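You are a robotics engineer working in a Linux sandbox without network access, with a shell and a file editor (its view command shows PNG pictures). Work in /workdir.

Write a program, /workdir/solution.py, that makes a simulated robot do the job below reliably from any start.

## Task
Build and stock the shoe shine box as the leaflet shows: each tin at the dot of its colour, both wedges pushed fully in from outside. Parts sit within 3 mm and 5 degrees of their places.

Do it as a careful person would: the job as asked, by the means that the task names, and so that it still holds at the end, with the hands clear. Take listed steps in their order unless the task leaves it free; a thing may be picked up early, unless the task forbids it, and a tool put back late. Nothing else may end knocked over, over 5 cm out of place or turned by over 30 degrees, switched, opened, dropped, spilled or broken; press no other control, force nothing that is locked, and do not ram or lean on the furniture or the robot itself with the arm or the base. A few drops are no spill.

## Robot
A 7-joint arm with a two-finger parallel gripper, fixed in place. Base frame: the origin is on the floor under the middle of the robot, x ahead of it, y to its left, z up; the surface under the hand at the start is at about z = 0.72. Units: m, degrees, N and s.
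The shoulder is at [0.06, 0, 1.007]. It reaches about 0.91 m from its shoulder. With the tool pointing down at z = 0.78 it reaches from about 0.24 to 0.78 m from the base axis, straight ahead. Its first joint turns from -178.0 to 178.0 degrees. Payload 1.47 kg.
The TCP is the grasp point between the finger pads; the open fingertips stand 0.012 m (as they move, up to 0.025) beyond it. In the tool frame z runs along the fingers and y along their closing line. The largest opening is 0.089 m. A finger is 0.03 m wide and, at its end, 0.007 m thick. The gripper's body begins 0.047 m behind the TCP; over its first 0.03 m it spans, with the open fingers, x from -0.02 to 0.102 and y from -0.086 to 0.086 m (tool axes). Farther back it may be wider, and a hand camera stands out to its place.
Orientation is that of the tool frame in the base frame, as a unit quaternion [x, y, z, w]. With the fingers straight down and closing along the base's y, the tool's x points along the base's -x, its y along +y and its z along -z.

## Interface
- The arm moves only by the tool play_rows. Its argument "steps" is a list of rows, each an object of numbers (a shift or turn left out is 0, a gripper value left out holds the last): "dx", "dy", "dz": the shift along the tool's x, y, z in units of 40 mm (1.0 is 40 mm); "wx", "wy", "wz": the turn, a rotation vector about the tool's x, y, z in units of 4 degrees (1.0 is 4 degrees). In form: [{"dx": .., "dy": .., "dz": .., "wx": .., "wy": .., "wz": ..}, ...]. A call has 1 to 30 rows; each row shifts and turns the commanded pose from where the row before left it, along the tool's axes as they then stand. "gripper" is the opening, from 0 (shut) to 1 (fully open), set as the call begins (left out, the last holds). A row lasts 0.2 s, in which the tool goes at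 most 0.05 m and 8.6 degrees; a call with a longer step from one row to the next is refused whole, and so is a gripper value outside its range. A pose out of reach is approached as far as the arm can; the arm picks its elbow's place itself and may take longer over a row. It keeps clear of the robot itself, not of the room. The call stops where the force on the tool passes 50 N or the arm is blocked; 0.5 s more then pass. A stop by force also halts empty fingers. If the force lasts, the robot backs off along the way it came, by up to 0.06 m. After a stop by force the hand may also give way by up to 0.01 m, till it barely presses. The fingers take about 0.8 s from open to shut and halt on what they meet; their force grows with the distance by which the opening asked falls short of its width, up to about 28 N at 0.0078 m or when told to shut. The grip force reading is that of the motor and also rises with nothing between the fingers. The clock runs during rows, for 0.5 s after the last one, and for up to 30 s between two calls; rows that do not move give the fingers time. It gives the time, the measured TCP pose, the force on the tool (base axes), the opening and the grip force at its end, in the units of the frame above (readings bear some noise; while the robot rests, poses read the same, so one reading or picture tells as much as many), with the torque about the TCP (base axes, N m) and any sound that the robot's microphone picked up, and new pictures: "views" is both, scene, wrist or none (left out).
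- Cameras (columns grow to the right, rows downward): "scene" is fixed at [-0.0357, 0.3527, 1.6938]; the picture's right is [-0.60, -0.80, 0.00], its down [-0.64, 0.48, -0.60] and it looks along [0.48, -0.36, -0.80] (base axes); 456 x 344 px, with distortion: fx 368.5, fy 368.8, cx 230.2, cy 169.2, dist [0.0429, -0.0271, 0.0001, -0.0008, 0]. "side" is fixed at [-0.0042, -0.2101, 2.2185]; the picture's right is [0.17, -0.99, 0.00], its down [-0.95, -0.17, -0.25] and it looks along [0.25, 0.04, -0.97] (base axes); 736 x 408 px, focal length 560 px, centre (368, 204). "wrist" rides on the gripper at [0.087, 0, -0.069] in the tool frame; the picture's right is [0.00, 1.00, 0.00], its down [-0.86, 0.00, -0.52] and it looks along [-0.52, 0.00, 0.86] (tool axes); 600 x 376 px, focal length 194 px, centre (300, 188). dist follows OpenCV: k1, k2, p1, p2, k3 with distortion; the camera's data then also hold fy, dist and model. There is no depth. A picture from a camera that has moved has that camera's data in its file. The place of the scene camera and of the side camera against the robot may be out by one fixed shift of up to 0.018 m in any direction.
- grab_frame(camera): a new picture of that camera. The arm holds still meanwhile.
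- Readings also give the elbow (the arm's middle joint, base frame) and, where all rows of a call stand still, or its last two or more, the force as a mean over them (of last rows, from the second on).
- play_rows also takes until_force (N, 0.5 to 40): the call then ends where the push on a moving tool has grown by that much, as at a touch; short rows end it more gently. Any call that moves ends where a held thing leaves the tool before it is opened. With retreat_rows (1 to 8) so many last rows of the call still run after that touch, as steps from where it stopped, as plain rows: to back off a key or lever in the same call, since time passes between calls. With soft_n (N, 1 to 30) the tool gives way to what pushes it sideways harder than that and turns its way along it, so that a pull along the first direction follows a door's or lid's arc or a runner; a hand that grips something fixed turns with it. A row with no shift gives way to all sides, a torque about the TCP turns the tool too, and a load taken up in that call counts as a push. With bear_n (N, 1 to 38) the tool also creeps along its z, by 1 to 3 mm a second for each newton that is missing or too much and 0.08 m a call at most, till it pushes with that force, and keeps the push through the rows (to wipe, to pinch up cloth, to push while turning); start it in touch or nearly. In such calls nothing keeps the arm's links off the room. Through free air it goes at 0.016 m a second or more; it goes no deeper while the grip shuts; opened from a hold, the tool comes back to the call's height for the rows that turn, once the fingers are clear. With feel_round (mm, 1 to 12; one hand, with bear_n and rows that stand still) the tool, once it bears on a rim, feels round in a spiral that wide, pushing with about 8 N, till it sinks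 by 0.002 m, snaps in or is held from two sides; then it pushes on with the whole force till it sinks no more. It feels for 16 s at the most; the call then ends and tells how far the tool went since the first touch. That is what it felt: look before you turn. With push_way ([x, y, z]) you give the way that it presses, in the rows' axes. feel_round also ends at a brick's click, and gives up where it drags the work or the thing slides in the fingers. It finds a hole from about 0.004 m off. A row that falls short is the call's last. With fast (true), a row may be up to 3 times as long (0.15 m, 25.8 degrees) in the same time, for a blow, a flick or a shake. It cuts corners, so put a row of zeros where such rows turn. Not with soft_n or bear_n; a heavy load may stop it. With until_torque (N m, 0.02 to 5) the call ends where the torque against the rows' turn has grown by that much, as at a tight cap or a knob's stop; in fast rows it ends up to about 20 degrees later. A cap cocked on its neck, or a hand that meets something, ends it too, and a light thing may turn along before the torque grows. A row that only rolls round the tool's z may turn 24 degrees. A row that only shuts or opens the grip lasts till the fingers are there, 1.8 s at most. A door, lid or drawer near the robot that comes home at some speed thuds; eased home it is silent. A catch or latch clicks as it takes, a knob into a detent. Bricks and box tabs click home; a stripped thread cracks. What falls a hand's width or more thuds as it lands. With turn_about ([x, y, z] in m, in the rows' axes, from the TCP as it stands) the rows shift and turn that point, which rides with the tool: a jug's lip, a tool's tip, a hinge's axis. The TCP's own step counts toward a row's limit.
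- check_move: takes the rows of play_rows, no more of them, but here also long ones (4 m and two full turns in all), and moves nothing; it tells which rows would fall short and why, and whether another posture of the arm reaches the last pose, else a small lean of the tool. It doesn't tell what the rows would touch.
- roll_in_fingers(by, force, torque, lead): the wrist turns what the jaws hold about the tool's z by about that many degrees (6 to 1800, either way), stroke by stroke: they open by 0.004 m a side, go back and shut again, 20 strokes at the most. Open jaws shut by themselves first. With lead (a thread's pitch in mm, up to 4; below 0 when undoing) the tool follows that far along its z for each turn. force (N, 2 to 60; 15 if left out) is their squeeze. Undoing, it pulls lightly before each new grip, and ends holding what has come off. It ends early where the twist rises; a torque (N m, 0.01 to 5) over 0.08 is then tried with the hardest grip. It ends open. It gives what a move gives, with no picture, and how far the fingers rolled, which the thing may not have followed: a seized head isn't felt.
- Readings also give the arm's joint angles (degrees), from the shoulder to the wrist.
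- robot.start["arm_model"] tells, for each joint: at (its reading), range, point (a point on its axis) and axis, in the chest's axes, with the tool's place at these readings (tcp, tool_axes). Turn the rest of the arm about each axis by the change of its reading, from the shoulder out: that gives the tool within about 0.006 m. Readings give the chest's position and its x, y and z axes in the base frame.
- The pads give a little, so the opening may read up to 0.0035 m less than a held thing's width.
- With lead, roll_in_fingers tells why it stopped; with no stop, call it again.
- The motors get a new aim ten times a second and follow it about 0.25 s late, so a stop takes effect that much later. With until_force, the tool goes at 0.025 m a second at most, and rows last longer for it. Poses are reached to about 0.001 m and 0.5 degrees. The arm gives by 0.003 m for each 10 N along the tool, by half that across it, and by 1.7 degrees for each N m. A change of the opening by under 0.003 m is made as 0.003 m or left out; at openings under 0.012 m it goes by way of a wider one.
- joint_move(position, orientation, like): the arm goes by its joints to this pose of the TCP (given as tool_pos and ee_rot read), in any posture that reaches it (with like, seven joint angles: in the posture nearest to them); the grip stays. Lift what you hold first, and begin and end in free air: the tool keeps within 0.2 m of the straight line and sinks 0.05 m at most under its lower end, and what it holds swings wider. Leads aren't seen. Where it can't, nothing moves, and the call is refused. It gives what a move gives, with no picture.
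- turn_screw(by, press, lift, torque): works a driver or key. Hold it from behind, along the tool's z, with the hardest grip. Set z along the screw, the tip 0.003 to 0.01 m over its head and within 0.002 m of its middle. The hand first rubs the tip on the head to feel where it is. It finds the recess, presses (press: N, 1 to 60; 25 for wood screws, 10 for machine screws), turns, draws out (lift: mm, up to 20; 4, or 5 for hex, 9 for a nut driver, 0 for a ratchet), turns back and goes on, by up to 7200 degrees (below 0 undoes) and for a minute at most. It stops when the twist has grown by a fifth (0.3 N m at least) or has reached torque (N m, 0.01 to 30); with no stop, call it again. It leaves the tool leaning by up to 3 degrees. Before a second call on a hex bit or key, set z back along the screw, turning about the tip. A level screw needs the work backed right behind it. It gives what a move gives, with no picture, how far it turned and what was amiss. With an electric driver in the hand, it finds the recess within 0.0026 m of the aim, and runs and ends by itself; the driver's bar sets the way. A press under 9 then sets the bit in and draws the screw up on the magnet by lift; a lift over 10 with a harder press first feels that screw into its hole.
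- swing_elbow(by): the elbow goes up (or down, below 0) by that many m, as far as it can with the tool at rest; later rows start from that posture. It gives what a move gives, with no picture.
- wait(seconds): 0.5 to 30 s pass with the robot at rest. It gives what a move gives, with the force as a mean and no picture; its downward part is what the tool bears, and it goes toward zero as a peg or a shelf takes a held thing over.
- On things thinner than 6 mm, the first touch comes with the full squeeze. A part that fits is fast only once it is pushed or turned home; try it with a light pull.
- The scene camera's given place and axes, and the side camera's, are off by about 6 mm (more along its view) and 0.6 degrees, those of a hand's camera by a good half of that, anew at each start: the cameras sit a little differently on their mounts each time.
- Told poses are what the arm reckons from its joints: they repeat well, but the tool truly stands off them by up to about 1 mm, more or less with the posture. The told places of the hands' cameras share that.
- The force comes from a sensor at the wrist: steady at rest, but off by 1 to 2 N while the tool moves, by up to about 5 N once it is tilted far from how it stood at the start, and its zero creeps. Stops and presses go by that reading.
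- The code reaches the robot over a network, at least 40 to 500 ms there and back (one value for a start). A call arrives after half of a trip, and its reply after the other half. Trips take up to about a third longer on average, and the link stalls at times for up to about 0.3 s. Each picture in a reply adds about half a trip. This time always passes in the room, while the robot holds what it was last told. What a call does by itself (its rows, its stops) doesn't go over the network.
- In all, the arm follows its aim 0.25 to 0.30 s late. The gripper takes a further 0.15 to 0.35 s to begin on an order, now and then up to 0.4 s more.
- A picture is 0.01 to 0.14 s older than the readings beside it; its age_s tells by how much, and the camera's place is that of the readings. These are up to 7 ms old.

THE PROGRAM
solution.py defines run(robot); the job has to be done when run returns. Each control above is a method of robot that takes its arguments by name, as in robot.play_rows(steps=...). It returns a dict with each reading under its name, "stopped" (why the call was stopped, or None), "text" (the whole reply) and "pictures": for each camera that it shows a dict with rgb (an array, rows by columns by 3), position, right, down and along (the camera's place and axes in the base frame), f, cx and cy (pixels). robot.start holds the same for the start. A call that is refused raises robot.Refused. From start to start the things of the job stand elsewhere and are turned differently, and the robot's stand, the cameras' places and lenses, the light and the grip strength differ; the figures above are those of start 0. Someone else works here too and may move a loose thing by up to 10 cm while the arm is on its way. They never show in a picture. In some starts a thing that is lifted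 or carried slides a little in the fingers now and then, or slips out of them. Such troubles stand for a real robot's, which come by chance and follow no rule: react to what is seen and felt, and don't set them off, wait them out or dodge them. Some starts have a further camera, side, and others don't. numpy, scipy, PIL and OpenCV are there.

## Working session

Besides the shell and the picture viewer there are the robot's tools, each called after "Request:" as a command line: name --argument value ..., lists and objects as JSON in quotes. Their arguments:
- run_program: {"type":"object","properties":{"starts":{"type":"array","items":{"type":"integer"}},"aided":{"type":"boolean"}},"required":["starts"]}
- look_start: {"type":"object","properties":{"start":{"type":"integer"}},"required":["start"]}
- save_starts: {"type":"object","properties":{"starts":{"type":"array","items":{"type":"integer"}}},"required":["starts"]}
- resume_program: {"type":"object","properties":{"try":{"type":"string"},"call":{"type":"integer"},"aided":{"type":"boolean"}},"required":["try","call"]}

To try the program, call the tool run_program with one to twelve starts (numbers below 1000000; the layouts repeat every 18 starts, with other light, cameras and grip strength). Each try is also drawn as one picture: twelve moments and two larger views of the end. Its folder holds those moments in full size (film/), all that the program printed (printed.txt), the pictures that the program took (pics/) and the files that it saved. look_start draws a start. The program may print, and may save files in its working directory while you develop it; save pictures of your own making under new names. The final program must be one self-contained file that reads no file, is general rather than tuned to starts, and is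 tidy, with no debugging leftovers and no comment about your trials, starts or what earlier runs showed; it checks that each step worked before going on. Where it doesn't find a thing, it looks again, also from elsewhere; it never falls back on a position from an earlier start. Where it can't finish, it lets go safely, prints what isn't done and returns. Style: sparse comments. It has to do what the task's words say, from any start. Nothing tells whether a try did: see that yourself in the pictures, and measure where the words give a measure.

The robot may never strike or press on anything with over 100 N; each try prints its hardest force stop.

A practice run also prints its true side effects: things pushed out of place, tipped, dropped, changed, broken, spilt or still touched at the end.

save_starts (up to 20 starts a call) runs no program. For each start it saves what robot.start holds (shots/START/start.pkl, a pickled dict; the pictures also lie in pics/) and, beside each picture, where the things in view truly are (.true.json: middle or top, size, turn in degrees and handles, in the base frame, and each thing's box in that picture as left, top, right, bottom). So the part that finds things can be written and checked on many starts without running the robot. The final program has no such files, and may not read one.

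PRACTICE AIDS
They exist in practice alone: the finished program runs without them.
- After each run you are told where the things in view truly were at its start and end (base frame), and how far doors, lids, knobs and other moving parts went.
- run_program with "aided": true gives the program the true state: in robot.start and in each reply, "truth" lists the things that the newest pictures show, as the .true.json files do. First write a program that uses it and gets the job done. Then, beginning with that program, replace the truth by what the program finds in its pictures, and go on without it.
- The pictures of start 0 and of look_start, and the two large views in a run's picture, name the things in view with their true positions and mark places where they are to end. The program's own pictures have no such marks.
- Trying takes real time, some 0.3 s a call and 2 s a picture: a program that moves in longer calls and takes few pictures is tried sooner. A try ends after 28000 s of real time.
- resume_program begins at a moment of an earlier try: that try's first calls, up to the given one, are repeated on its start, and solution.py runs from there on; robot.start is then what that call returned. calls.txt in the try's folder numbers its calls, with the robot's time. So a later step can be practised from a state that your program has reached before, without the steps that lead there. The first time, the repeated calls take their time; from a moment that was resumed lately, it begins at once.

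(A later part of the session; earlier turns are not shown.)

```bash
cd /workdir && cat src/f_scene.py src/g_grasp.py
```

```text
# ---------------------------------------------------------------- finding things

class Bench(Mover):
    """Keeps track of what lies where. frame is at the middle of the plate's top, with its x away from the robot."""
    REGION = (-0.24, 0.26), (-0.68, 0.52)
    SURE, LIKELY, GONE = 0.5, 0.38, 0.12

    def __init__(self, robot):
        super().__init__(robot)
        self.plate, self.frame = Part("base plate", Kind(PLATE, [])), shift(z=TABLE_HEIGHT - TABLE.bounds[1, 2])
        self.plate.seated, self.cradles = True, []

    def ground(self, x, y):
        """The height of the plate, the mat or the table, against the plate's top."""
        low, high = MAT.bounds
        inside = np.minimum(np.minimum(x - low[0], high[0] - x), high[1] - np.abs(y))
        off_plate = (np.abs(x) > PLATE.bounds[1, 0]) | (np.abs(y) > PLATE.bounds[1, 1])
        return off_plate * (low[2] + (high[2] - low[2]) * np.clip(0.5 + inside / 0.03, 0, 1))

    def hiding(self, body):
        return self.standing(body) + self.cradles + (self.load(self.tool) if body is not self.held else [])

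    def judge(self, body, T, views, loose, reaches=(6, 4, 2.5, 2), axes=None):
        """Fits the body near T. Returns how well the pictures then bear it out, and its pose."""
        others = self.hiding(body)
        views = best_views(body.shape, T, views, others, 4)
        T, quality = fit(body.shape, T, views, loose, others, reaches, self.frame[:3, :3] if axes is None else axes)
        return quality * min(1, colour_fit(body.shape, T, views, others) / 0.33), T

    def search(self, part, scan, rests):
        found = [(score * odds, T, odds) for rest, period, odds in rests
                 for score, T in scan.candidates(part.shape, rest, period, 6, self.standing(part))]
        found = [(*self.judge(part, T, scan.views, (6, 6, 4, 5, 5, 6)), odds)
                 for _, T, odds in sorted(found, key=lambda c: -c[0])[:8]]
        for _, T, odds in sorted(found, key=lambda c: -c[0] * c[2])[:2]:
            back = pose(apply(T, part.shape.centre))
            found.append((*self.judge(part, back @ turn(Z, 180) @ inv(back) @ T, scan.views, (4, 4, 3, 4, 4, 4)), odds))
        for merit, T, odds in sorted(found, key=lambda c: -c[0] * c[2]):
            body = Body(part.name, part.shape, T)
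            if all(body.gap(b, 0) > -4 * MM and np.linalg.norm(body.centre - b.centre) > 0.012 for b in self.standing(part)):
                merit, T = self.level(part, merit, T, scan.views)
                return merit * odds, T
        return 0, None

    def level(self, part, merit, T, views):
        """A part that seems to stand nearly upright is taken to do so, unless the pictures clearly say otherwise."""
        if angle(T[:3, 2], Z) < 25:
            centre = apply(T, part.shape.centre)
            straight = pose(centre) @ turn(unit(np.cross(T[:3, 2], Z)), angle(T[:3, 2], Z)) @ pose(-centre) @ T
            other = self.judge(part, straight, views, (4, 4, 4, 0.2, 0.2, 4))
            if other[0] > merit - 0.08:
                return max(merit, other[0]), other[1]
        return merit, T

    def find(self, part, scan, least):
        merit, T = self.search(part, scan, part.kind.rests[:1])
        if merit < self.SURE + 0.2 and part.kind.rests[1:]:
            merit, T = max((merit, T), self.search(part, scan, part.kind.rests[1:]), key=lambda c: c[0])
        part.T, part.merit = T, merit
        if T is not None and merit < least:
            part.lose()

    def spot_plate(self, views):
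        scan = Scan(views, self.frame, (0, 0.85), (-0.7, 0.7), lambda x, y: 0 * x)
        found = [self.judge(self.plate, T @ turn(Z, yaw), views, (15, 15, 10, 1, 1, 4), (8, 5, 3, 2))
                 for _, T in scan.candidates(PLATE, AS_IS, 360, 4) for yaw in (0, 180)]
        log('plate', [round(f[0], 2) for f in found])  #D
        return max(found + [(0, None)], key=lambda c: c[0])

    def find_plate(self):
        bearing, views = heading(outward(self.tool[:3, 3])), []
        for aside in (0, 35, -35, 70, -70):
            self.travel(pose(SHOULDER) @ turn(Z, bearing + aside) @ shift(0.42, 0, 0.08) @ turn(Y, -15) @ DOWN)
            views.append(self.look())
            merit, T = self.spot_plate(views)
            if merit > self.SURE:
                return self.settle(T, UNSEEN)
        raise Trouble("the base plate was not found")

    def settle(self, T, floor):
        """Takes T as the plate's pose, and puts the furniture around it."""
        self.plate.T = T
        self.frame = pose(T[:3, 3]) @ turn(Z, heading(T[:3, 0] * np.sign(T[:3, 0] @ outward(T[:3, 3]))))
        self.floor = Body("floor", floor, self.frame)
        self.fixtures[1:] = [Body("furniture", shape, self.frame) for shape in (MAT, TABLE, LEAFLETS, CORNER_STOPS)]

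    def calibrate(self):
        """Fits the plate and the camera's mount together, and fixes the plate's height by touching it."""
        views = self.look_at(self.plate.T[:3, 3], 0.26, heading(self.frame[:3, 0]) + np.array([-110, -40, 40, 110]))
        T, _ = fit(PLATE, self.plate.T, views, (10, 10, 5, 1, 1, 3), reaches=(12, 8, 5))
        top = apply(T, PLATE.skin[PLATE.normal[:, 2] > 0.9])
        View.pine = np.median(np.vstack([v.sample(v.linear, v.project(top[v.shows(top)])[None])[0] for v in views]), axis=0)
        T, _ = fit(PLATE, T, views, (5, 5, 5, 0.3, 0.3, 2, 4, 4, 4, 0.4, 0.4, 0.4), reaches=(6, 4, 2.5, 2, 2))
        spot = pose(apply(T, (0.07, 0.015, 0))) @ turn(Z, heading(outward(T[:3, 3]))) @ DOWN @ shift(z=-finger_reach(0))
        self.grip(0)
        self.travel(self.over(spot))
        above = self.aim
        self.slide(shift(z=0.03) @ spot)
        touched = not self.slide(shift(z=-0.014) @ spot, 0.003, until_force=3)
        lower = spot[2, 3] - self.tool[2, 3]
        self.slide(above)
        self.grip(FULL_OPENING)
        if touched and abs(lower) < 0.012:
            T, _ = fit(PLATE, shift(z=-lower) @ T, views, (5, 5, 0.01, 0.1, 0.1, 2, 4, 4, 4, 0.4, 0.4, 0.4), reaches=(4, 2.5, 2, 2))
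        log('calibrated', touched, lower * 1e3, show(T), show(View.mount))  #D
        self.settle(T, UNSEEN)
        return views

    def sweep(self):
        """Looks over the whole bench."""
        spots = [(0.11, 0.33), (-0.05, 0.33), (-0.05, 0.12), (0.11, 0.12), (0.11, -0.12), (-0.05, -0.12),
                 (-0.05, -0.32), (0.11, -0.32), (0.11, -0.5), (-0.05, -0.5)]
        return [view for x, y in spots for view in self.look_at(apply(self.frame, (x, y, -0.02)), 0.28, [heading(self.frame[:3, 0])])]

    def survey(self, parts):
        if RESUME: return restore(self, parts)  #D
        self.find_plate()
        views = self.calibrate()
        dots = self.read_dots(views)
        scan = Scan(views + self.sweep(), self.frame, *self.REGION, self.ground)
        self.parts, self.cradles = [self.plate] + parts, [Body("cradle", BAR_RESTS, self.frame)]
        for part in parts:
            self.find(part, scan, self.LIKELY)
        log('found', np.array([p.merit for p in parts]), dots)  #D
        if all(part.T is not None for part in parts if part.kind is PANEL_KIND):
            self.settle(self.plate.T, STRAYS)
        for part in parts:
            if part.T is not None and (part.merit < self.SURE or (part.kind in BRUSH_KINDS.values() and not part.upright)):
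                part.lose()
                self.look_for(part)
        self.regain()
        self.cradles += [Body("cradle", p.kind.cradle, p.T) for p in self.standing() if p.kind.cradle and p.upright]
        return dots

    def read_dots(self, views):
        """The colours of the dots beside the tin slots."""
        seen = []
        for _, y in TIN_SLOTS:
            dot = apply(self.plate.T, MM * slab(ring(2, DOT_X, y, 8), [0]))
            seen.append(np.median(np.vstack([v.sample(v.linear, v.project(dot)[None])[0][v.shows(dot)] for v in views]), axis=0))
        log('dots', np.array([[likeness(s, c) for c in TINS] for s in seen]))  #D
        return max(itertools.permutations(TINS), key=lambda order: sum(np.log(likeness(s, c) + 1e-6) for s, c in zip(seen, order)))

    def recheck(self, views, near, within):
        """Loses the loose parts around a place that these views no longer bear out."""
        for part in self.standing():
            skin = apply(part.T, part.shape.skin[::5])
            if not part.seated and np.linalg.norm(part.centre - near) < within:
                clear = [view for view in views if view.shows(skin, self.hiding(part)).mean() > 0.8]
                if clear:
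                    merit, T = self.judge(part, part.T, clear, (2, 2, 1, 1, 1, 2))
                    if merit < 0.3: log('  recheck', part.name, round(merit, 2), show(inv(part.T) @ T))  #D
                    if merit < self.GONE or (merit > self.LIKELY and apart(T, part.T, part.shape.centre)[0] > 0.005):
                        log('recheck loses', part.name, merit)  #D
                        part.lose()

    def look_for(self, part):
        """Looks around the part's last place, then over the whole bench; other lost parts are sought too."""
        views, yaws = [], heading(self.frame[:3, 0]) + np.array([-70, 0, 70])
        if part.last_place is not None:
            x, y, _ = apply(inv(self.frame), part.last_place)
            near = apply(self.frame, (x, y, 0))
            views = self.look_at(near, 0.25, yaws)
            self.recheck(views, near, 0.2)
            self.find_lost(Scan(views, self.frame, (x - 0.2, x + 0.2), (y - 0.2, y + 0.2), self.ground), self.SURE)
        if part.T is None:
            views += self.sweep()
            self.find_lost(Scan(views, self.frame, *self.REGION, self.ground), self.LIKELY)
        part.last_place = None

    def find_lost(self, scan, least):
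        for part in self.parts:
            if part.T is None:
                last_place = part.last_place
                self.find(part, scan, least)
                part.last_place = last_place
                log('sought', part.name, round(part.merit, 2), part.T is not None and show(inv(self.frame) @ part.T))  #D

    def regain(self):
        """Looks for whatever has gone from its place, so that the hand does not run into it."""
        for part in self.parts:
            if part.T is None and part.last_place is not None:
                self.look_for(part)


# ---------------------------------------------------------------- planning grips

def remoteness(points):
    return np.abs(np.linalg.norm((points - SHOULDER)[..., :2], axis=-1) - 0.48)


class Site:
    """A pose in which a part lies or is to lie, and the grips with which the hand can take it or leave it there.

    The part comes in along way, over the length run. The fingers open by play.
    """
    BACK = 0.04

    def __init__(self, bench, part, T, way=-Z, run=0.0, play=PLAY):
        self.bench, self.part, self.T, self.way, self.run, self.play, self.tried = bench, part, T, way, run, play, {}
        self.obstacles = bench.standing(part) + bench.cradles + bench.fixtures
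        self.tools = T @ part.kind.spins[:, None] @ part.kind.grips[0]
        reach = finger_reach(part.kind.grips[1])
        across, level, down = np.moveaxis(np.abs(self.tools[..., 2, :3]), -1, 0)
        lowest = self.tools[..., 2, 3] - reach * down - 0.0155 * across - part.kind.grips[1] / 2 * level
        fair = (self.tools[..., 2, 2] < -0.3) & (level < 0.6) & (lowest > Body("", part.shape, T).bottom - 0.008)
        joints = postures(self.tools[fair])
        strain = np.maximum(0, 1 - np.minimum(joints - JOINT_LIMITS[:, 0], JOINT_LIMITS[:, 1] - joints)[:, [1, 3, 5, 6]] / 20)
        cost = ((np.arccos(down[fair].clip(0, 1)) / 0.6) ** 2 + (level[fair] / 0.25) ** 2 + (strain ** 2).sum(1)
                + np.abs(joints[:, 6]) / 400 + np.abs(joints[:, 4]) / 200)
        self.costs = np.full(fair.shape, np.inf)
        self.costs[fair] = np.nan_to_num(cost, nan=np.inf)
        self.least = self.costs.min(0)

    def room(self, tool, width, limit=0.005):
        """The free distance around the hand on its ways in and out, up to the limit; none if out of reach."""
        def narrowed(limit, *movers):
            for a, b in itertools.product(movers, self.obstacles):
                limit = a.gap(b, limit) if limit > MM else 0
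            return limit

        limit = narrowed(limit, *(Body("hand", hand_shape(width + wider), tool) for wider in (self.play, 0)))
        if limit > MM:
            ends = [tool @ shift(z=-self.BACK), pose(-self.run * self.way) @ tool]
            joints = postures([tool] + [shift(z=rise) @ T for T in ends for rise in (0, 0.06, 0.12)])
            if np.isnan(joints).any() or np.ptp(joints, axis=0).max() > 60:
                return 0
            limit = min(limit, narrowed(0.015, forearm_at(tool, joints[0])) - 0.01)
            limit = narrowed(limit, *(Body("hand", hand_shape(width + self.play), T) for T in ends + [(tool + ends[0]) / 2]))
        return limit

    def best(self, grip):
        """The least cost of that grip here, and the spin of the part that has it."""
        if grip not in self.tried:
            self.tried[grip] = np.inf, None
            for spin in np.argsort(self.costs[:, grip])[:10]:
                if self.costs[spin, grip] < self.tried[grip][0]:
                    self.bench.effort += 1
                    room = self.room(self.tools[spin, grip], self.part.kind.grips[1][grip])
                    cost = self.costs[spin, grip] + ((0.005 - room) / 0.003) ** 2
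                    if room > 1.2 * MM and cost < self.tried[grip][0]:
                        self.tried[grip] = cost, self.part.kind.spins[spin]
            self.least[grip] = self.tried[grip][0]
        return self.tried[grip]


class Planner(Bench):
    """Finds a grip that takes a part to its seat, or to a free spot from which another grip does."""
    effort = 0

    def pair(self, start, goal, effort):
        """The best grip for both sites and its cost, as far as that many tries tell."""
        kind, best, last = start.part.kind, (np.inf, None), self.effort + effort
        bounds = start.least + goal.least + kind.grips[2]
        for grip in np.argsort(bounds).tolist():
            if bounds[grip] >= best[0] or self.effort > last:
                break
            if not kind.admits(grip):
                start.least[grip] = goal.least[grip] = np.inf
            elif start.best(grip)[0] < np.inf:
                cost = start.best(grip)[0] + goal.best(grip)[0] + kind.grips[2][grip]
                best = min(best, (cost, grip), key=lambda c: c[0])
        return best

    def openness(self, part, points):
        """How far the points are from the other things, as seen from above."""
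        taken = np.vstack([apply(b.T, b.shape.probes) for b in self.standing(part) + self.cradles])
        return KDTree(taken[:, :2]).query(points[..., :2])[0]

    def stops(self, part, rests, count=3):
        """Poses on free spots of the mat in which the part stays where it is put."""
        (x0, y0, _), (x1, y1, height) = MAT.bounds
        xs, ys = np.arange(x0 + 0.01, x1 - 0.005, 0.01), np.arange(y0 + 0.01, y1 - 0.005, 0.01)
        spots = box(xs, ys, [height])
        places = apply(self.frame, spots)
        free = self.openness(part, places).reshape(len(xs), len(ys))
        remote = remoteness(places) + 0.3 * np.linalg.norm(places - part.centre, axis=1)
        for rest, period, _ in (part.kind.rests[i] for i in rests):
            for yaw in range(0, period, 30):
                T = turn(Z, yaw) @ rest
                cells = np.round(apply(T, part.shape.probes)[:, :2] / 0.01).astype(int)
                middle = np.abs(cells).max(0)
                footprint = np.zeros(2 * middle + 1, bool)
                footprint[tuple((cells + middle).T)] = True
                clear = ndimage.minimum_filter(free, footprint=footprint, mode="constant").ravel()
                merit = np.where(clear > 0.018, np.minimum(clear, 0.09) - 0.2 * remote, -np.inf)
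                for _ in range(count):
                    if merit.max() > -np.inf:
                        spot = spots[merit.argmax()]
                        merit[np.linalg.norm(spots - spot, axis=1) < 0.09] = -np.inf
                        yield self.frame @ pose(spot) @ T

    def plan_aside(self, part, ghosts):
        """If the part would be hard to take with these bodies in place, a move that gets it out of their way."""
        def shut_in(T):
            site = Site(self, part, T)
            site.obstacles += ghosts
            return site

        here = shut_in(part.T)
        cost = self.pair(here, here, 300)[0]
        if cost > 8:
            start = Site(self, part, part.T)
            beside = [pose(d * self.frame[:3, 0]) @ part.T for d in (0.013, 0.02)] if part.kind is BAR_KIND else []
            for places in (beside, self.stops(part, part.kind.steady[:1])):
                moves = [(*self.pair(start, goal, 60), goal) for goal in map(shut_in, places)]
                least, grip, goal = min(moves + [(np.inf, None, None)], key=lambda move: move[0])
                log('aside', part.name, cost, least, len(moves))  #D
                if least < 8:
                    break
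            if least < cost - 3:
                return start, grip, goal
        return None

    def plan(self, part, seat):
        """The first move on the cheapest way to the seat, as (start, grip, goal); None if there is no way."""
        start = Site(self, part, part.T)
        sites = [start, seat]
        direct = self.pair(start, seat, 600)
        if direct[0] > 8:
            sites += [Site(self, part, T) for T in self.stops(part, part.kind.steady)]
        costs = np.array([[(a.least + b.least + part.kind.grips[2]).min() + 2 for b in sites] for a in sites])
        costs[0, 1], grips = direct[0] + 2, {(0, 1): direct[1]}
        last = self.effort + 8000
        while self.effort < last:
            lengths, before = dijkstra(costs, indices=0, return_predecessors=True)
            if lengths[1] == np.inf:
                break
            way = [1]
            while way[0]:
                way.insert(0, int(before[way[0]]))
            untried = [move for move in zip(way, way[1:]) if move not in grips]
            if not untried:
                log('plan', part.name, way, round(lengths[1], 2), 'effort', self.effort - last + 8000, len(sites))  #D
                return start, grips[0, way[1]], sites[way[1]]
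            (a, b), self.effort = untried[0], self.effort + 1
            cost, grips[a, b] = self.pair(sites[a], sites[b], 150)
            costs[a, b] = cost + 2
            costs = self.raise_bounds(costs, sites, grips, (a, b))
        return None

    @staticmethod
    def raise_bounds(costs, sites, grips, changed):
        for i in changed:
            for j, other in enumerate(sites):
                bound = (sites[i].least + other.least + other.part.kind.grips[2]).min() + 2
                for move in {(i, j), (j, i)} - set(grips):
                    costs[move] = bound
        return costs

    def shoves(self, site):
        """The shifts along the ground that are open to a part, best first."""
        part = site.part

        def gap(way):
            return min(Body("", part.shape, pose(way + 2 * MM * Z) @ part.T).gap(b, MM) for b in site.obstacles)

        ways = np.array([apply(turn(Z, yaw), length * X) for yaw in range(0, 360, 20) for length in (0.025, 0.05)])
        clear = self.openness(part, apply(part.T, part.shape.probes[::4]) + ways[:, None])
        merit = np.minimum(clear, 0.06).mean(1) + np.minimum(clear, 0.04).min(1) - 0.1 * remoteness(part.centre + ways)
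        limit = np.maximum(np.abs(apply(inv(self.frame), part.centre)), (0.15, 0.42, 1)) + 0.005
        return (way for way in ways[np.argsort(-merit)] if (np.abs(apply(inv(self.frame), part.centre + way)) < limit).all()
                and min(gap(share * way) for share in (0.2, 0.4, 0.6, 0.8, 1)) > min(0, gap(0 * way)) - MM)

    def plan_push(self, part):
        """A stroke of the shut fingers that gives the part more room, as the tool's first pose and its shift."""
        site = Site(self, part, part.T, play=0)
        for way in self.shoves(site):
            for lean, yaw, height in itertools.product((0, 20, -20, 40, -40), (0, 180, 90, -90), (3, 10)):
                tip = np.r_[part.centre[:2], part.bottom + (height + abs(lean) / 4) * MM]
                tool = pose(tip) @ turn(Z, heading(way) + yaw) @ turn(Y, lean) @ DOWN @ shift(z=-finger_reach(0))
                for behind in np.arange(0.01, part.shape.radius + 0.04, 0.003):
                    start = pose(-behind * unit(way)) @ tool
                    if all(Body("hand", hand_shape(0), start @ shift(z=-back)).gap(part, 2 * MM) >= 2 * MM for back in (0, 0.02)):
                        if behind > 0.01 and all(site.room(pose(share * way) @ start, 0) > 1.2 * MM for share in (0, 1, 0.3, 0.6)):
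                            return start, way
                        break
        return None
```

```bash
cd /workdir && cat src/h_job.py
```

```text
# ---------------------------------------------------------------- the job

class Seat:
    """Where one of some like parts belongs: at a pose in the anchor's frame, reached along way over the length run.

    push is the force with which it is pressed home.
    """

    def __init__(self, choices, anchor, place, yaw, run, push, way=-Z):
        self.name, self.choices, self.anchor, self.part = choices[0].name, choices, anchor, None
        self.local, self.run, self.push, self.local_way = pose(MM * np.array(place)) @ turn(Z, yaw), run * MM, push, way

    @property
    def T(self):
        return self.anchor.part.T @ self.local

    @property
    def way(self):
        return self.anchor.part.T[:3, :3] @ self.local_way

    @property
    def sideways(self):
        return not self.local_way[2]

    def holds(self, T):
        distance, degrees = apart(T, self.T, self.part.shape.centre)
        return distance < 0.0026 and degrees < 4.5


def spiral(count, along, across):
    """Offsets that fill an ellipse from its middle outward."""
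    return [pose(np.sqrt(k) * (np.cos(2.4 * k) * along + np.sin(2.4 * k) * across)) for k in range(count)]


class Job(Planner):
    HOVER = 0.008

    def __init__(self, robot):
        super().__init__(robot)
        self.steps, self.origin = [], None

    def prepare(self):
        tins = {c: Part(f"{c} tin", kind) for c, kind in TIN_KINDS.items()}
        brushes = {c: Part(f"{c} brush", BRUSH_KINDS[c]) for c in ("red", "beige", "black")}
        bar, footrest, dauber = Part("top bar", BAR_KIND), Part("footrest", FOOTREST_KIND), Part("dauber", DAUBER_KIND)
        slats, panels, bottles, wedges = ([Part(name, kind), Part(name, kind)] for name, kind in (
            ("slat", SLAT_KIND), ("end panel", PANEL_KIND), ("bottle", BOTTLE_KIND), ("wedge", WEDGE_KIND)))
        dots = self.survey([bar, *slats, *panels, footrest, Part("bowl", BOWL_KIND), *brushes.values(), *bottles,
                            *list(tins.values())[::-1], dauber, *wedges])
        base = Seat([self.plate], None, (0, 0, 0), 0, 0, 0)
        base.part = self.plate
        ends = [Seat(panels, base, (0, y, -DEPTH), yaw, DEPTH, 12) for y, yaw in ((SPAN, 0), (-SPAN, 180))]
        top = Seat([bar], base, (0, 0, 119 - DEPTH), 90, 36, 8)
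        self.steps = [
            [Seat([tins[c]], base, (x, y, 28 - DEPTH), 0, DEPTH, 10) for c, (x, y) in zip(dots, TIN_SLOTS)],
            [Seat([brushes[c]], base, (x, y, -DEPTH), 90, DEPTH, 5) for c, (x, y) in POCKETS.items()]
            + [Seat(bottles, base, (x, y, -DEPTH), 0, DEPTH, 12) for x, y in BOTTLE_HOLES]
            + [Seat([dauber], base, (*DAUBER_HOLE, -DEPTH), 0, DEPTH, 6)],
            ends,
            [Seat(slats, base, (x, 0, 36 - DEPTH), 90, 34, 8) for x in (72, -72)],
            [top],
            [Seat(wedges, end, (0, -1.3, 131), -90, 31, 6, -Y) for end in ends],
            [Seat([footrest], top, (0, 0, 12), 180, 10, 8)]]
        self.dots = dots  #D
        for s, i in zip(sum(self.steps, []), RESUME['seats'] if RESUME else []): s.part = i and self.parts[i]  #D

    def confirm(self, part, views):
        """Takes a new look at the part that is to be picked, and refines its pose."""
        views.append(self.look())
        merit, T = self.judge(part, part.T, views[-1:], (3, 3, 0.5, 1, 1, 3))
        log('  confirm', round(merit, 2), show(inv(part.T) @ T))  #D
        if merit < 0.17 or apart(T, part.T, part.shape.centre)[0] > 0.004:
            part.lose()
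            raise Trouble(f"the {part.name} is not where it was")
        part.T = self.judge(part, T, views, (1, 1, 0.3, 0.3, 0.3, 1), (3, 2, 2))[1]

    def take(self, site, grip):
        part, spin, views = site.part, site.best(grip)[1], []
        tool, width = (values[grip] for values in part.kind.grips[:2])
        back = spin @ tool @ shift(z=-site.BACK)
        log('take', part.name, 'grip', show(tool), 'tilt', round(angle((part.T @ spin @ tool)[:3, 2], -Z)), 't', self.reply['time_s'])  #D
        self.grip(width + PLAY)
        self.travel(self.over(part.T @ back))
        self.confirm(part, views)
        known = self.standing()
        self.recheck(views, part.centre, 0.18)
        if self.standing() != known:
            raise Trouble(f"something near the {part.name} has moved")
        self.creep(part.T @ back)
        self.confirm(part, views)
        self.creep(part.T @ spin @ tool, 0.0025)
        self.grip(0)
        if abs(self.opening - width) > 0.004:
            log('  gripped', self.opening, self.force)  #D
            self.grip(width + PLAY)
            self.slide(part.T @ back)
            part.lose()
            raise Trouble(f"the fingers missed the {part.name}")
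        off = inv(self.tool) @ part.T @ spin @ tool
        self.held, self.width, self.origin = part, width, (part.T, spin)
        self.hold = twist(np.r_[off[:3, 3] * (1, 0, 1), rotvec(off) * (0, 1, 0)]) @ inv(tool)
        if not self.slide(shift(z=0.015) @ self.aim, 0.005, until_force=15):
            self.release(PLAY)
            part.lose()
            raise Trouble(f"the {part.name} is caught")
        self.rise()

    def gauge(self, view, doubt=1):
        """Looks whether the held part has slid out along the fingers or turned in them, and how it sits now."""
        part, tool = self.held, view.hand.T
        loose = (0.5 * doubt, 0.3, 0.7, 0.15, 0.5 * doubt ** 2, 0.15)
        fits = [self.judge(part, tool @ shift(z=slid) @ self.hold, [view], loose, (3 * doubt, 3, 2), tool[:3, :3])
                for slid in (0, 0.003, 0.006, 0.009, 0.012)]
        merit, T = max(fits, key=lambda c: c[0])
        log('  gauge', np.array([f[0] for f in fits]), show(inv(tool) @ (T if merit > fits[0][0] + 0.1 else fits[0][1]) @ inv(self.hold)), 'SLID' * int(merit > fits[0][0] + 0.1))  #D
        dump(self, 'gauge', part, tool @ self.hold, view)  #D
        self.hold = inv(tool) @ (T if merit > fits[0][0] + 0.1 else fits[0][1])

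    def locate(self, anchor, views, doubt=1):
        """Refines the pose of a part that others go onto. A panel may lean."""
        lean = 0.5 if anchor.kind is PANEL_KIND else 0.05
        loose = doubt * np.array((0.7, 0.7, 0.3, lean, 0.05, 0.15))
        merit, T = self.judge(anchor, anchor.T, views, loose, (4 * doubt, 4, 2.5, 2))
        log('  anchor', round(merit, 2), show(inv(anchor.T) @ T))  #D
        if merit > self.LIKELY:
            anchor.T = T

    def sight(self, seat, doubt=1):
        view = self.look()
        self.gauge(view, doubt)
        self.locate(seat.anchor.part, [view], doubt)

    def back_off(self):
        self.slide(self.aim @ shift(z=-Site.BACK), 0.01)
        self.rise()

    def release(self, play):
        part = self.held
        part.T, self.held = self.tool @ self.hold, None
        self.grip(self.width + play)
        self.back_off()

    def put_down(self, T, spin):
        part = self.held
        self.travel(self.over(T @ spin @ inv(self.hold)))
        self.gauge(self.look())
        tool = T @ spin @ inv(self.hold)
        self.slide(shift(z=0.015) @ tool, until_force=6)
        self.slide(shift(z=-0.008) @ tool, 0.002, until_force=3)
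        log('  put down', show(inv(T @ spin) @ self.tool @ self.hold))  #D
        self.release(PLAY)
        merit, part.T = self.judge(part, T, [self.look()], (5, 5, 1, 4, 4, 6), (10, 6, 4, 2.5, 2))
        log('  lies', round(merit, 2), show(inv(T) @ part.T))  #D
        if merit < self.SURE:
            part.lose()

    def short_of(self, tool, way):
        return (tool - self.tool)[:3, 3] @ way

    def press(self, seat, home):
        """Lowers the held part into its seat. While it lands on the rim, it is tried again a little aside.

        A part that has slid unseen reaches the bottom up to 7 mm early.
        """
        across = unit(home[:3, 1] * (1, 1, 0))
        for aside in spiral(20, 0.85 * MM * np.cross(across, Z), 0.45 * MM * across):
            above, below = (shift(z=z) @ aside @ home for z in (seat.run + self.HOVER, -0.008))
            self.slide(above)
            self.slide(below, 0.0015, until_force=4)
            log('  peck', 1e3 * (self.tool - home)[:3, 3], '' if self.stopped else 'free', end='')  #D
            if self.stopped and self.short_of(home, -Z) < 0.88 * seat.run:
                self.slide(below, 0.001, until_force=seat.push)
                log(' push', 1e3 * (self.tool - home)[:3, 3], end='')  #D
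            log('')  #D
            if self.short_of(home, -Z) < 0.007:
                return True
            self.slide(shift(z=above[2, 3] - self.aim[2, 3]) @ self.aim, 0.006)
        return False

    def shove(self, seat, home, past):
        """Pushes a wedge up to its head. That makes the panel sway, so the hand then eases back with it."""
        self.slide(pose(past * seat.way) @ home, 0.0015, until_force=seat.push)
        log('  shove', 1e3 * (self.tool - home)[:3, 3] @ seat.T[:3, :3], self.stopped is not None, self.force @ seat.T[:3, :3])  #D
        return self.short_of(home, seat.way) < 0.002 and self.slide(home, 0.0006)

    def drive(self, seat, home):
        """Feels for the top bar with the held wedge, and slides it along that into the panel."""
        outside = pose(-seat.run * seat.way)
        if not self.slide(shift(z=-0.008) @ outside @ home, 0.001, until_force=3):
            log('  touch', 1e3 * (self.tool - home)[2, 3])  #D
            home = shift(z=self.tool[2, 3] - home[2, 3] + 0.0005) @ home
        for aside in (0, 1.5, -1.5):
            beside = pose(aside * MM * np.cross(seat.way, Z)) @ home
            self.slide(outside @ beside, 0.004)
            if self.shove(seat, beside, 0.002):
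                return True
            self.slide(outside @ beside, 0.002)
        self.slide(shift(z=self.HOVER) @ self.aim)
        return False

    def insert(self, seat, spin):
        def home():
            return seat.T @ spin @ inv(self.hold)

        def hover():
            return pose(self.HOVER * Z - seat.run * seat.way) @ home()

        part = self.held
        self.travel(self.over(hover()))
        self.sight(seat)
        self.slide(shift(z=self.aim[2, 3] - hover()[2, 3]) @ hover())
        self.creep(hover(), 0.007)
        for doubt in (1, 3):
            self.sight(seat, doubt)
            if (self.drive if seat.sideways else self.press)(seat, home()):
                self.release(LET_GO)
                part.T, part.seated, seat.part = seat.T, True, part
                return self.review([seat])
        raise Trouble(f"the {seat.name} does not go in")

    def nudge(self, seat, past):
        """Pushes a wedge that stands out with the shut fingertips."""
        homes = [seat.T @ shift(WEDGE.bounds[0, 0] - 0.0155, 0, 0.005 + finger_reach(0)) @ turn(Z, yaw) @ DOWN for yaw in (0, 180)]
        home = homes[np.argmin(np.nan_to_num(np.abs(postures(homes)[:, 6]), nan=np.inf))]
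        outside = pose(-seat.run * seat.way) @ home
        self.grip(0)
        self.travel(self.over(outside))
        self.creep(outside)
        self.shove(seat, home, past)
        self.slide(pose(-0.01 * seat.way) @ self.aim, 0.002)
        self.rise()

    def find_at(self, seat, views):
        """The pose that the views show for the part in a seat, and how well."""
        part = seat.part
        if seat.sideways:
            self.locate(seat.anchor.part, views)
        kept = self.judge(part, seat.T, views, (0.7, 0.7, 0.7, 0.5, 0.5, 0.5), (3, 2.5, 2))
        best = max((self.judge(part, pose(-out * seat.way) @ seat.T, views, (2, 2, 2, 3, 3, 3), (5, 3, 2))
                    for out in np.arange(0, seat.run, 0.004)), key=lambda c: c[0])
        log('  review', part.name, len(views), round(kept[0], 2), show(inv(seat.T) @ kept[1]), round(best[0], 2), show(inv(seat.T) @ best[1]))  #D
        dump(self, 'seated', part, seat.T, views[-1])  #D
        return best if best[0] > kept[0] + 0.12 else kept

    def inspect(self, seat, views):
        merit, T = self.find_at(seat, views)
        if merit < self.SURE or not seat.holds(T):
            views += self.look_at(apply(seat.T, seat.part.shape.centre), 0.2, heading(self.frame[:3, 0]) + np.array([-60, 60]))
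            merit, T = self.find_at(seat, views)
        return merit, T

    def review(self, seats):
        """Checks by sight that the parts sit in these seats. Those that don't count as loose again."""
        views = [self.look()]
        for seat in seats:
            part, (merit, T) = seat.part, self.inspect(seat, views)
            for past in (0.003, 0.006, 0.012) if seat.sideways else ():
                if merit > self.LIKELY and (seat.T - T)[:3, 3] @ seat.way > 0.0012:
                    self.nudge(seat, past)
                    views = [self.look()]
                    merit, T = self.inspect(seat, views)
            if merit < 0.27 or not seat.holds(T):
                part.T, part.seated, seat.part = T, False, None
                if merit < self.SURE:
                    part.lose()
                raise Trouble(f"the {seat.name} does not sit in its place")

    def push_clear(self, part):
        """Shoves a part that no grip fits into the open, with the shut fingers."""
        stroke = self.plan_push(part)
        if stroke is None:
            raise Blocked(f"no grip gets the {part.name} to its place")
        tool, way = stroke
        log('push clear', part.name, show(inv(self.frame) @ tool), way @ self.frame[:3, :3])  #D
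        self.grip(0)
        self.travel(self.over(tool @ shift(z=-Site.BACK)))
        self.confirm(part, [])
        self.creep(tool @ shift(z=-Site.BACK))
        self.creep(tool)
        self.slide(pose(way) @ tool, 0.003, until_force=5)
        self.slide(pose(-0.002 * unit(way)) @ self.aim)
        part.T = pose(way) @ part.T
        part.lose()
        self.back_off()

    def fill(self, seat):
        loose = [part for part in seat.choices if not part.seated]
        part = min(loose, key=lambda p: np.inf if p.T is None else np.linalg.norm(p.centre - seat.T[:3, 3]))
        for _ in range(6):
            if part.T is None:
                self.look_for(part)
            if part.T is None:
                raise Trouble(f"the {part.name} was not found")
            site = Site(self, part, seat.T, seat.way, seat.run + 0.004, LET_GO)
            move = self.plan(part, site)
            if move is None:
                self.push_clear(part)
                continue
            start, grip, goal = move
            self.take(start, grip)
            if goal is site:
                return self.insert(seat, site.best(grip)[1])
            self.put_down(goal.T, goal.best(grip)[1])
        raise Trouble(f"the {part.name} could not be turned the right way")

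    def make_way(self, step):
        """Moves aside the parts of later steps that this one would shut in."""
        ghosts = [Body(seat.name, seat.choices[0].shape, seat.T) for seat in step]
        later = self.steps[self.steps.index(step) + 1:]
        for part in self.standing():
            near = part.T is not None and any(part.gap(ghost, 0.1) < 0.1 for ghost in ghosts)
            if near and not part.seated and any(part in seat.choices for seats in later for seat in seats):
                move = self.plan_aside(part, ghosts)
                if move:
                    start, grip, goal = move
                    self.take(start, grip)
                    self.put_down(goal.T, goal.best(grip)[1])
                    self.regain()

    def withdraw(self):
        """Lifts the hand clear, and puts what it holds back."""
        try:
            self.slide(shift(z=0.01) @ self.aim, 0.005)
            self.rise()
            if self.held:
                self.put_down(*self.origin)
        except Trouble:
            if self.held:
                self.slide(shift(z=-0.25) @ self.aim, 0.004, until_force=3)
                part = self.held
                self.release(PLAY)
                part.lose()

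    def complete(self, step):
        seats, failures = list(step), 0
        while True:
            pending = [seat for seat in seats if seat.part is None]
            try:
                keep(self)  #D
                self.regain()
                if not pending:
                    return self.look_over(step)
                if len(pending) == len(step):
                    self.make_way(step)
                self.fill(pending[0])
            except Trouble as trouble:
                log("TROUBLE", trouble, self.reply["time_s"], self.robot.n, self.stopped, self.force)  #D
                self.withdraw()
                failures += 1
                if failures > 5 + len(step):
                    raise
                print(f"Trying again: {trouble}.")
                if isinstance(trouble, Blocked):
                    seats.sort(key=lambda seat: seat is pending[0])

    def look_over(self, step):
        if len(step) > 1:
            self.look_at(np.mean([seat.part.centre for seat in step], axis=0), 0.25, [heading(self.frame[:3, 0])])
            self.review(step)

    def build(self):
        for step in self.steps:
            if all(seat.part for seat in step): continue  #D
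            self.complete(step)
            if step[0].sideways:
                self.nudge(step[0], 0.0008)  # pushing in the second wedge eases the first
        self.complete(self.steps[-2])


def run(robot):
    robot = Counted(robot)  #D
    job = Job(robot)
    try:
        job.prepare()
        job.build()
        print("The box is built and stocked.")
    except (Trouble, robot.Refused) as trouble:
        missing = [seat.name for step in job.steps for seat in step if seat.part is None]
        print(f"Stopped: {trouble}. Not fitted: {', '.join(missing) or 'nothing' if job.steps else 'everything'}.")
    log('time', job.reply['time_s'], 'cpu', round(time.process_time()))  #D
```

```bash
cd /workdir && cat src/t9.py src/t12.py src/mock.py src/dev.py src/build.py src/ed.py src/t15.py src/t16.py; python src/lay.py; ls shots v | head -120
```

```text
# offline: find parts from survey pictures, then plan the whole job on the mock robot
exec(open('/workdir/src/mock.py').read())
C=pickle.load(open('v/cal.pkl','rb'));D={layout(d):d for d in surveys()}
class J(Job):
    def survey(s,parts):
        s.settle(P,STRAYS);s.cradles=[Body('cradle',BAR_RESTS,s.frame)];s.parts=[s.plate]+parts
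        f=f'v/parts{n}.pkl'
        if not os.path.exists(f):
            sc=Scan(V,s.frame,*s.REGION,s.ground)
            for p in parts:s.find(p,sc,s.LIKELY)
            tr=truth(n);print('found',[(p.name[:7],round(p.merit,2),-1 if p.T is None else round(1e3*min([np.linalg.norm(p.centre-np.array(x['centre'])-[0,0,P[2,3]-.751]) for x in tr if all(w in x['name'] for w in p.name.split())] or [0]))) for p in parts],s.read_dots(V[:4]))
            pickle.dump([p.T for p in parts],open(f,'wb'))
        for p,T in zip(parts,pickle.load(open(f,'rb'))):
            p.T=T
            if p.kind.cradle:s.cradles.append(Body('cradle',p.kind.cradle,T))
        return list(TINS)
    def take(s,site,grip):
        part,spin=site.part,site.best(grip)[1];G,w=part.kind.grips[0][grip],part.kind.grips[1][grip]
        s.grip(w+PLAY);s.travel(s.over(part.T@spin@G@shift(z=-.04)));s.grip(w);s.held,s.hold,s.width=part,inv(G),w
        s.slide(part.T@spin@G);s.o=f'{part.name} tilt {angle(s.tool[:3,2],-Z):.0f} c{site.best(grip)[0]:.1f} g{part.kind.grips[2][grip]:.1f}';s.rise()
    def put_down(s,T,spin,seat=None):
        t=T@spin@inv(s.hold);s.travel(s.over(pose(-seat.way*seat.run)@t if seat else t));s.slide(t);p=s.held
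        out.append(s.o+f' -> {angle(s.tool[:3,2],-Z):.0f}'+('' if seat else ' STOP'));s.release(PLAY);p.T=T
        if seat:p.seated,seat.part=True,p
    def insert(s,seat,spin):s.put_down(seat.T,spin,seat)
    def withdraw(s):s.held=None
    def nudge(s,*a):pass
    def push_clear(s,part):
        t=time.time();st=s.plan_push(part)
        if st is None:raise Blocked('no push')
        print('PUSH',part.name,show(inv(s.frame)@part.T),'tilt',round(angle(st[0][:3,2],-Z)),st[1]@s.frame[:3,:3],round(time.time()-t));part.T=pose(st[1]*.9)@part.T
    def regain(s):pass
    def review(s,*a):pass
    def look_over(s,*a):pass
verbose='-v' in sys.argv
for n in map(int,[a for a in sys.argv[1:] if a!='-v']):
    V=load_run(D[n])[3:];P,View.mount=C[n];t=time.time();out=[]
    View.pine=np.median(np.vstack([v.sample(v.linear,v.project(apply(P,PLATE.skin[PLATE.normal[:,2]>.9]))[None])[0] for v in V[:4]]),0)
    log=(lambda *a,**k:print(*a)) if verbose else (lambda *a,**k:None)
    j=J(Mock(n));j.prepare()
    try:j.build()
    except Trouble as e:print('STOPPED',e)
    print(n,round(time.time()-t),'s',j.robot.calls,'calls:','; '.join(o for o in out if verbose or 'STOP' in o or int(o.split('tilt ')[1].split()[0])>20 or float(o.split(' c')[-1].split()[0])>1.5),flush=True)
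# offline: restore a state of a run and plan on from there on the mock: t12.py run n
exec(open('/workdir/src/mock.py').read())
src=open('/workdir/src/t9.py').read();exec(src[src.index('class J(Job)'):src.index('verbose=')]);del J.survey
def resume(run,n=None):
    global RESUME,out
    L=[eval(l) for l in open(f'/workdir/runs/{run}/states.txt')];RESUME=[s for s in L if n is None or s['n']==n][0];out=[]
    j=J(Mock(int(run.split('start')[1])%18));j.prepare();j.swing(postures(j.aim)[0]);return j
def rel(j,T):return show(inv(j.frame)@T)
if __name__=='__main__':
    j=resume(sys.argv[1],int(sys.argv[2]) if len(sys.argv)>2 else None)
    try:j.build()
    except Trouble as e:print('STOPPED',e)
    print('; '.join(out))
exec(open('/workdir/src/dev.py').read())
class Refused(Exception):pass
class Mock:
    Refused=Refused
    def __init__(s,n):
        s.start=pickle.load(open(f'/workdir/shots/{n}/start.pkl','rb'));s.r=dict(s.start);s.T=pose(s.r['tool_pos'],Rotation.from_quat(s.r['ee_rot']).as_matrix());s.calls=0;s.n=0;s.log=[]
    def rep(s):
        s.calls+=1;s.r.update(tool_pos=s.T[:3,3].copy(),ee_rot=Rotation.from_matrix(s.T[:3,:3]).as_quat(),time_s=s.calls);return dict(s.r)
    def joint_move(s,position,orientation,like):
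        s.T=pose(position,Rotation.from_quat(orientation).as_matrix());s.r['joint angles']=like;s.log.append(np.round(like));return s.rep()
    def play_rows(s,steps,gripper=None,**k):
        for r in steps:s.T=s.T@twist(np.r_[[r.get(k,0)*.04 for k in('dx','dy','dz')],[np.radians(4*r.get(k,0)) for k in('wx','wy','wz')]])
        if gripper is not None:s.r['opening']=gripper*.089
        q=postures(s.T)[0]
        if not np.isnan(q[0]):s.r['joint angles']=q
        return s.rep()
    def grab_frame(s,camera):
        C=s.T@CAMERA;return dict(pictures=dict(wrist=dict(s.start['pictures']['wrist'],position=C[:3,3],right=C[:3,0],down=C[:3,1],along=C[:3,2])))
import sys,json,glob,os,pickle
sys.path.insert(0,'/workdir/src')
for f in sorted(glob.glob('/workdir/src/[a-h]_*.py')): exec(compile(open(f).read(),f,'exec'))
from util import loadpic,ORG
dump=lambda *a:None
log=print
np.set_printoptions(precision=3,suppress=True,linewidth=170)
CAMT=pose((.0865,0,-.0701),np.array([[0,1,0],[-.8558,0,-.5173],[-.5173,0,.8558]]).T)
def loadview(path,opening=.089):
    c=loadpic(path);T=pose(c['position'],np.c_[c['right'],c['down'],c['along']]);v=View(c,opening);v.path=path;return v
def draw(v,bodies,s=3,pad=12,others=(),size=None,gamma=.75,full=False):
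    im=cv2.resize((255*(v.rgb[...,::-1]/255)**gamma).astype('u1'),None,fx=s,fy=s,interpolation=cv2.INTER_CUBIC);allp=[]
    for b in bodies:
        _,px,_=v.outline(b.shape,b.T,others);allp.append(px)
        for p in px:cv2.circle(im,tuple(int(k) for k in np.round(((p+.5)*s-.5)*4)),4,(255,0,255),-1,cv2.LINE_AA,2)
    allp=np.vstack(allp)
    if full or not len(allp):out=im
    else:
        lo=np.maximum((allp.min(0)-pad)*s,0).astype(int);hi=((allp.max(0)+pad)*s).astype(int);out=im[lo[1]:hi[1],lo[0]:hi[0]]
    out=out[::-1,::-1]
    if size:
        k=min(size[0]/out.shape[1],size[1]/out.shape[0]);out=cv2.resize(out,None,fx=k,fy=k,interpolation=cv2.INTER_AREA)[:size[1],:size[0]]
        out=np.pad(out,((0,size[1]-out.shape[0]),(0,size[0]-out.shape[1]),(0,0)))
    return np.ascontiguousarray(out)
def sheet(ims,cols,out='/workdir/v/m.png'):
    ims=list(ims)
    while len(ims)%cols:ims.append(ims[0]*0)
    cv2.imwrite(out,np.vstack([np.hstack(ims[i:i+cols]) for i in range(0,len(ims),cols)]))

def surveys(): return sorted(glob.glob('/workdir/runs/00[78]_start*'),key=lambda d:int(d.split('start')[-1])%18)
def layout(d): return int(d.rstrip('/').split('start')[-1])%18
def load_run(d): return [loadview(p) for p in sorted(glob.glob(d+'/pics/*wrist.png'))]
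def truth(n):
    seen={}
    for f in glob.glob(f'/workdir/shots/{n}/pics/*.true.json'):
        for t in json.load(open(f))['things']: seen[(t['name'],tuple(np.round(t['centre'],2)))]=t
    return list(seen.values())
keep=lambda *a:None
import sys,glob
final='final' in sys.argv
s=''.join(open(f).read() for f in sorted(glob.glob('/workdir/src/[a-h]_*.py')))
args=[a for a in sys.argv[1:] if a!='final']
if args and args[0]=='resume':
    st=[l for l in open(f'/workdir/runs/{args[1]}/states.txt') if l.startswith("{'n': %s,"%args[2])][0].strip()
    s=s.replace('RESUME = None','RESUME = '+st);args=args[3:]
for f in args: s+='\n\n'+open('/workdir/src/'+f).read()
if final: s=''.join(l for l in s.splitlines(True) if not l.rstrip().endswith('#D'))
compile(s,'solution.py','exec');open('/workdir/solution.py','w').write(s);print(len(s.splitlines()),'lines')
def sub(p,*pairs):
    p='/workdir/src/'+p;s=open(p).read()
    for a,b in zip(pairs[::2],pairs[1::2]):
        assert a in s,(p,a);s=s.replace(a,b)
    open(p,'w').write(s)
def between(p,a,b,new):
    p='/workdir/src/'+p;s=open(p).read();i=s.index(a);j=s.index(b,i) if b else len(s);open(p,'w').write(s[:i]+new+s[j:])
exec(open('/workdir/src/mock.py').read())
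for n in sorted(map(int,os.listdir('/workdir/shots'))):
    j=Job(Mock(n));b=heading(outward(j.tool[:3,3]));t=time.time()
    try:r=j.route(pose(SHOULDER)@turn(Z,b)@shift(.42,0,.08)@turn(Y,-15)@DOWN)
    except Trouble as e:r=str(e)
    if len(r)!=1:print(n,j.joints,j.tool[:3,3],j.room(j.joints,.1),np.round(r) if not isinstance(r,str) else r,round(time.time()-t,1))
print(sorted(map(int,os.listdir('/workdir/shots'))))
import re,glob,sys,numpy as np,collections
np.set_printoptions(precision=2,suppress=True,linewidth=200)
G=collections.defaultdict(list);K=collections.defaultdict(list);C=collections.defaultdict(list)
for d in sorted(sum([glob.glob('/workdir/runs/%s*'%a) for a in sys.argv[1:]],[])):
    name=None;per=[]
    for l in open(d+'/log.txt'):
        if l.startswith('calibrated'):cal=l.split('(')[-1].strip()
        if l.startswith('take'):name=l[5:l.index(' grip')];g=np.zeros(6);k=0;ng=0
        elif 'gauge' in l:
            ng+=1
            if ng<3 and 'SLID' not in l:g+=np.array(l[l.index('(')+1:l.index(')')].split(),float)
        elif 'peck' in l:k+=1
        elif 'review' in l and name:G[name].append(g);K[name].append(k);per.append(g[0]);name=None
    print(d[-7:],'mount',cal,'mean gauge x %.2f'%np.mean(per))
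for n in G:print(n.ljust(12),np.mean(G[n],0)[:3],np.std(G[n],0)[:3],'pecks',K[n])
L 0 (0.44, -0.07, 0) side 16
    beibru(-45,-365,746)y-86t0 blabru(-115,-365,746)y-94t0 darwed(-166,318,739)y-21t0 darwed(-125,-268,739)y-90t0 whibot(39,-447,768)y143t0 whibot(68,-354,768)y59t0
L 1 (0.396, 0.298, 45) side 16
    beibru(-124,-463,745)y-128t9 blabru(-128,-337,746)y111t0 darwed(-174,239,739)y-44t0 darwed(-124,-107,739)y-95t0 whibot(139,-305,768)y-215t0 whibot(49,-486,734)y132t90
L 2 (0.326, 0.368, 45) side 16
    beibru(-13,-424,746)y-164t0 blabru(-116,-365,746)y-94t0 darwed(-193,146,730)y97t0 darwed(-102,-245,739)y-164t0 whibot(83,-416,768)y81t0 whibot(176,-494,735)y-175t90
L 3 (0.432, 0.262, 45) side 16
    beibru(9,-400,746)y-23t0 blabru(-126,-420,746)y-139t0 darwed(-177,257,739)y44t0 darwed(-134,-94,739)y2t0 whibot(-117,-254,768)y17t0 whibot(-58,-259,768)y-13t0
L 4 (0.396, 0.368, 45) side 16
    beibru(30,-441,746)y129t0 blabru(-131,-368,746)y-157t0 darwed(-96,305,739)y19t0 darwed(-27,-263,739)y66t0 whibot(3,-351,768)y-82t0 whibot(114,-306,768)y-91t0
L 5 (0.44, -0.17, 0) side 16
    beibru(-63,-333,746)y97t0 blabru(34,-352,746)y110t0 darwed(-171,299,739)y66t0 darwed(-121,-284,739)y-77t0 whibot(-126,-120,768)y-148t0 whibot(-79,-501,753)y-66t56
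L 6 (0.466, 0.298, 45) side 16
    beibru(-45,-366,746)y-86t0 blabru(-128,-421,746)y135t0 darwed(-113,129,739)y-89t0 darwed(80,-317,739)y-152t0 whibot(-130,-330,768)y-12t0 whibot(38,-445,768)y-66t0
L 7 (0.432, 0.404, 45) side 16
    beibru(24,-315,746)y-167t0 blabru(-127,-453,746)y-100t7 darwed(-94,241,739)y-195t0 darwed(-126,-66,739)y-91t0 whibot(-100,-326,768)y-92t0 whibot(58,-427,768)y-136t0
L 8 (0.432, 0.262, 45) side 16
    beibru(-36,-428,746)y-77t0 blabru(-116,-365,746)y-94t0 darwed(-177,242,739)y-6t0 darwed(-119,-158,739)y-75t0 whibot(-70,-271,768)y-83t0 whibot(117,-411,768)y-166t0
L 9 (0.44, 0.03, 0) side 16
    beibru(-20,-447,746)y144t0 blabru(-62,-333,746)y-92t0 darwed(-185,296,733)y170t90 darwed(-125,-268,739)y-90t0 whibot(13,-311,768)y-103t0 whibot(96,-440,768)y123t0
L 10 (0.432, 0.332, 45) side 16
    beibru(144,-489,736)y-175t86 blabru(-114,-441,746)y-176t0 darwed(-140,161,739)y-158t0 darwed(-68,-273,739)y-117t0 whibot(-129,-354,768)y-61t0 whibot(78,-341,768)y-182t0
L 11 (0.44, -0.12, 0) side 16
    beibru(-67,-368,746)y-172t0 blabru(22,-485,736)y3t86 darwed(-185,278,733)y177t90 darwed(-41,-270,739)y-57t0 whibot(109,-307,768)y-41t0 whibot(117,-436,768)y-142t0
L 12 (0.466, 0.368, 45) side 16
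    beibru(-134,-95,746)y103t0 blabru(34,-366,746)y95t0 darwed(-166,308,739)y-197t0 darwed(-105,-284,739)y28t0 whibot(-58,-491,737)y19t86 whibot(47,-492,735)y-21t90
L 13 (0.44, -0.02, 0) side 16
    beibru(-135,-442,746)y-21t0 blabru(-130,-354,746)y12t0 darwed(-163,145,739)y24t0 darwed(-62,-292,739)y158t0 whibot(-75,-236,768)y98t0 whibot(1,-369,768)y-158t0
L 14 (0.44, 0.03, 0) side 16
    beibru(8,-350,746)y134t0 blabru(-129,-457,746)y63t10 darwed(-130,-124,739)y86t0 darwed(-128,238,739)y-169t0 whibot(-33,-252,768)y104t0 whibot(134,-421,768)y-8t0
L 15 (0.466, 0.298, 45) side 16
    beibru(30,-428,746)y-194t0 blabru(-115,-366,746)y-94t0 darwed(-139,317,739)y-105t0 darwed(-91,-284,739)y26t0 pinbar(181,14,744)y109t5 whibot(-55,-492,737)y-162t86 whibot(143,-404,768)y-70t0
L 16 (0.39, 0.08, 0) side 16
    beibru(-111,-353,746)y105t0 blabru(-131,-490,739)y170t78 darwed(-150,139,739)y161t0 darwed(87,-302,739)y133t0 pinbar(131,10,748)y86t0 whibot(14,-490,735)y150t90 whibot(147,-500,734)y179t90
L 17 (0.36, 0.404, 45) side 16
    beibru(-21,-429,746)y78t0 blabru(142,-443,746)y88t0 darwed(-139,308,739)y71t0 darwed(-57,-267,739)y111t0 whibot(-100,-319,768)y82t0 whibot(-81,-469,759)y25t0
shots:
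0
1
10
11
12
13
14
15
16
17
2
3
39
4
5
6
7
8
9

v:
cal.pkl
col.pkl
e0.npy
e1.npy
known0.pkl
known1.pkl
known10.pkl
known11.pkl
known12.pkl
known13.pkl
known14.pkl
known15.pkl
known16.pkl
known17.pkl
known2.pkl
known5.pkl
known7.pkl
known9.pkl
m.png
parts1.pkl
parts10.pkl
parts13.pkl
parts14.pkl
parts7.pkl
parts9.pkl
scene0.png
side0.png
sides0.png
sides1.png
sides2.png
wrist0.png
```

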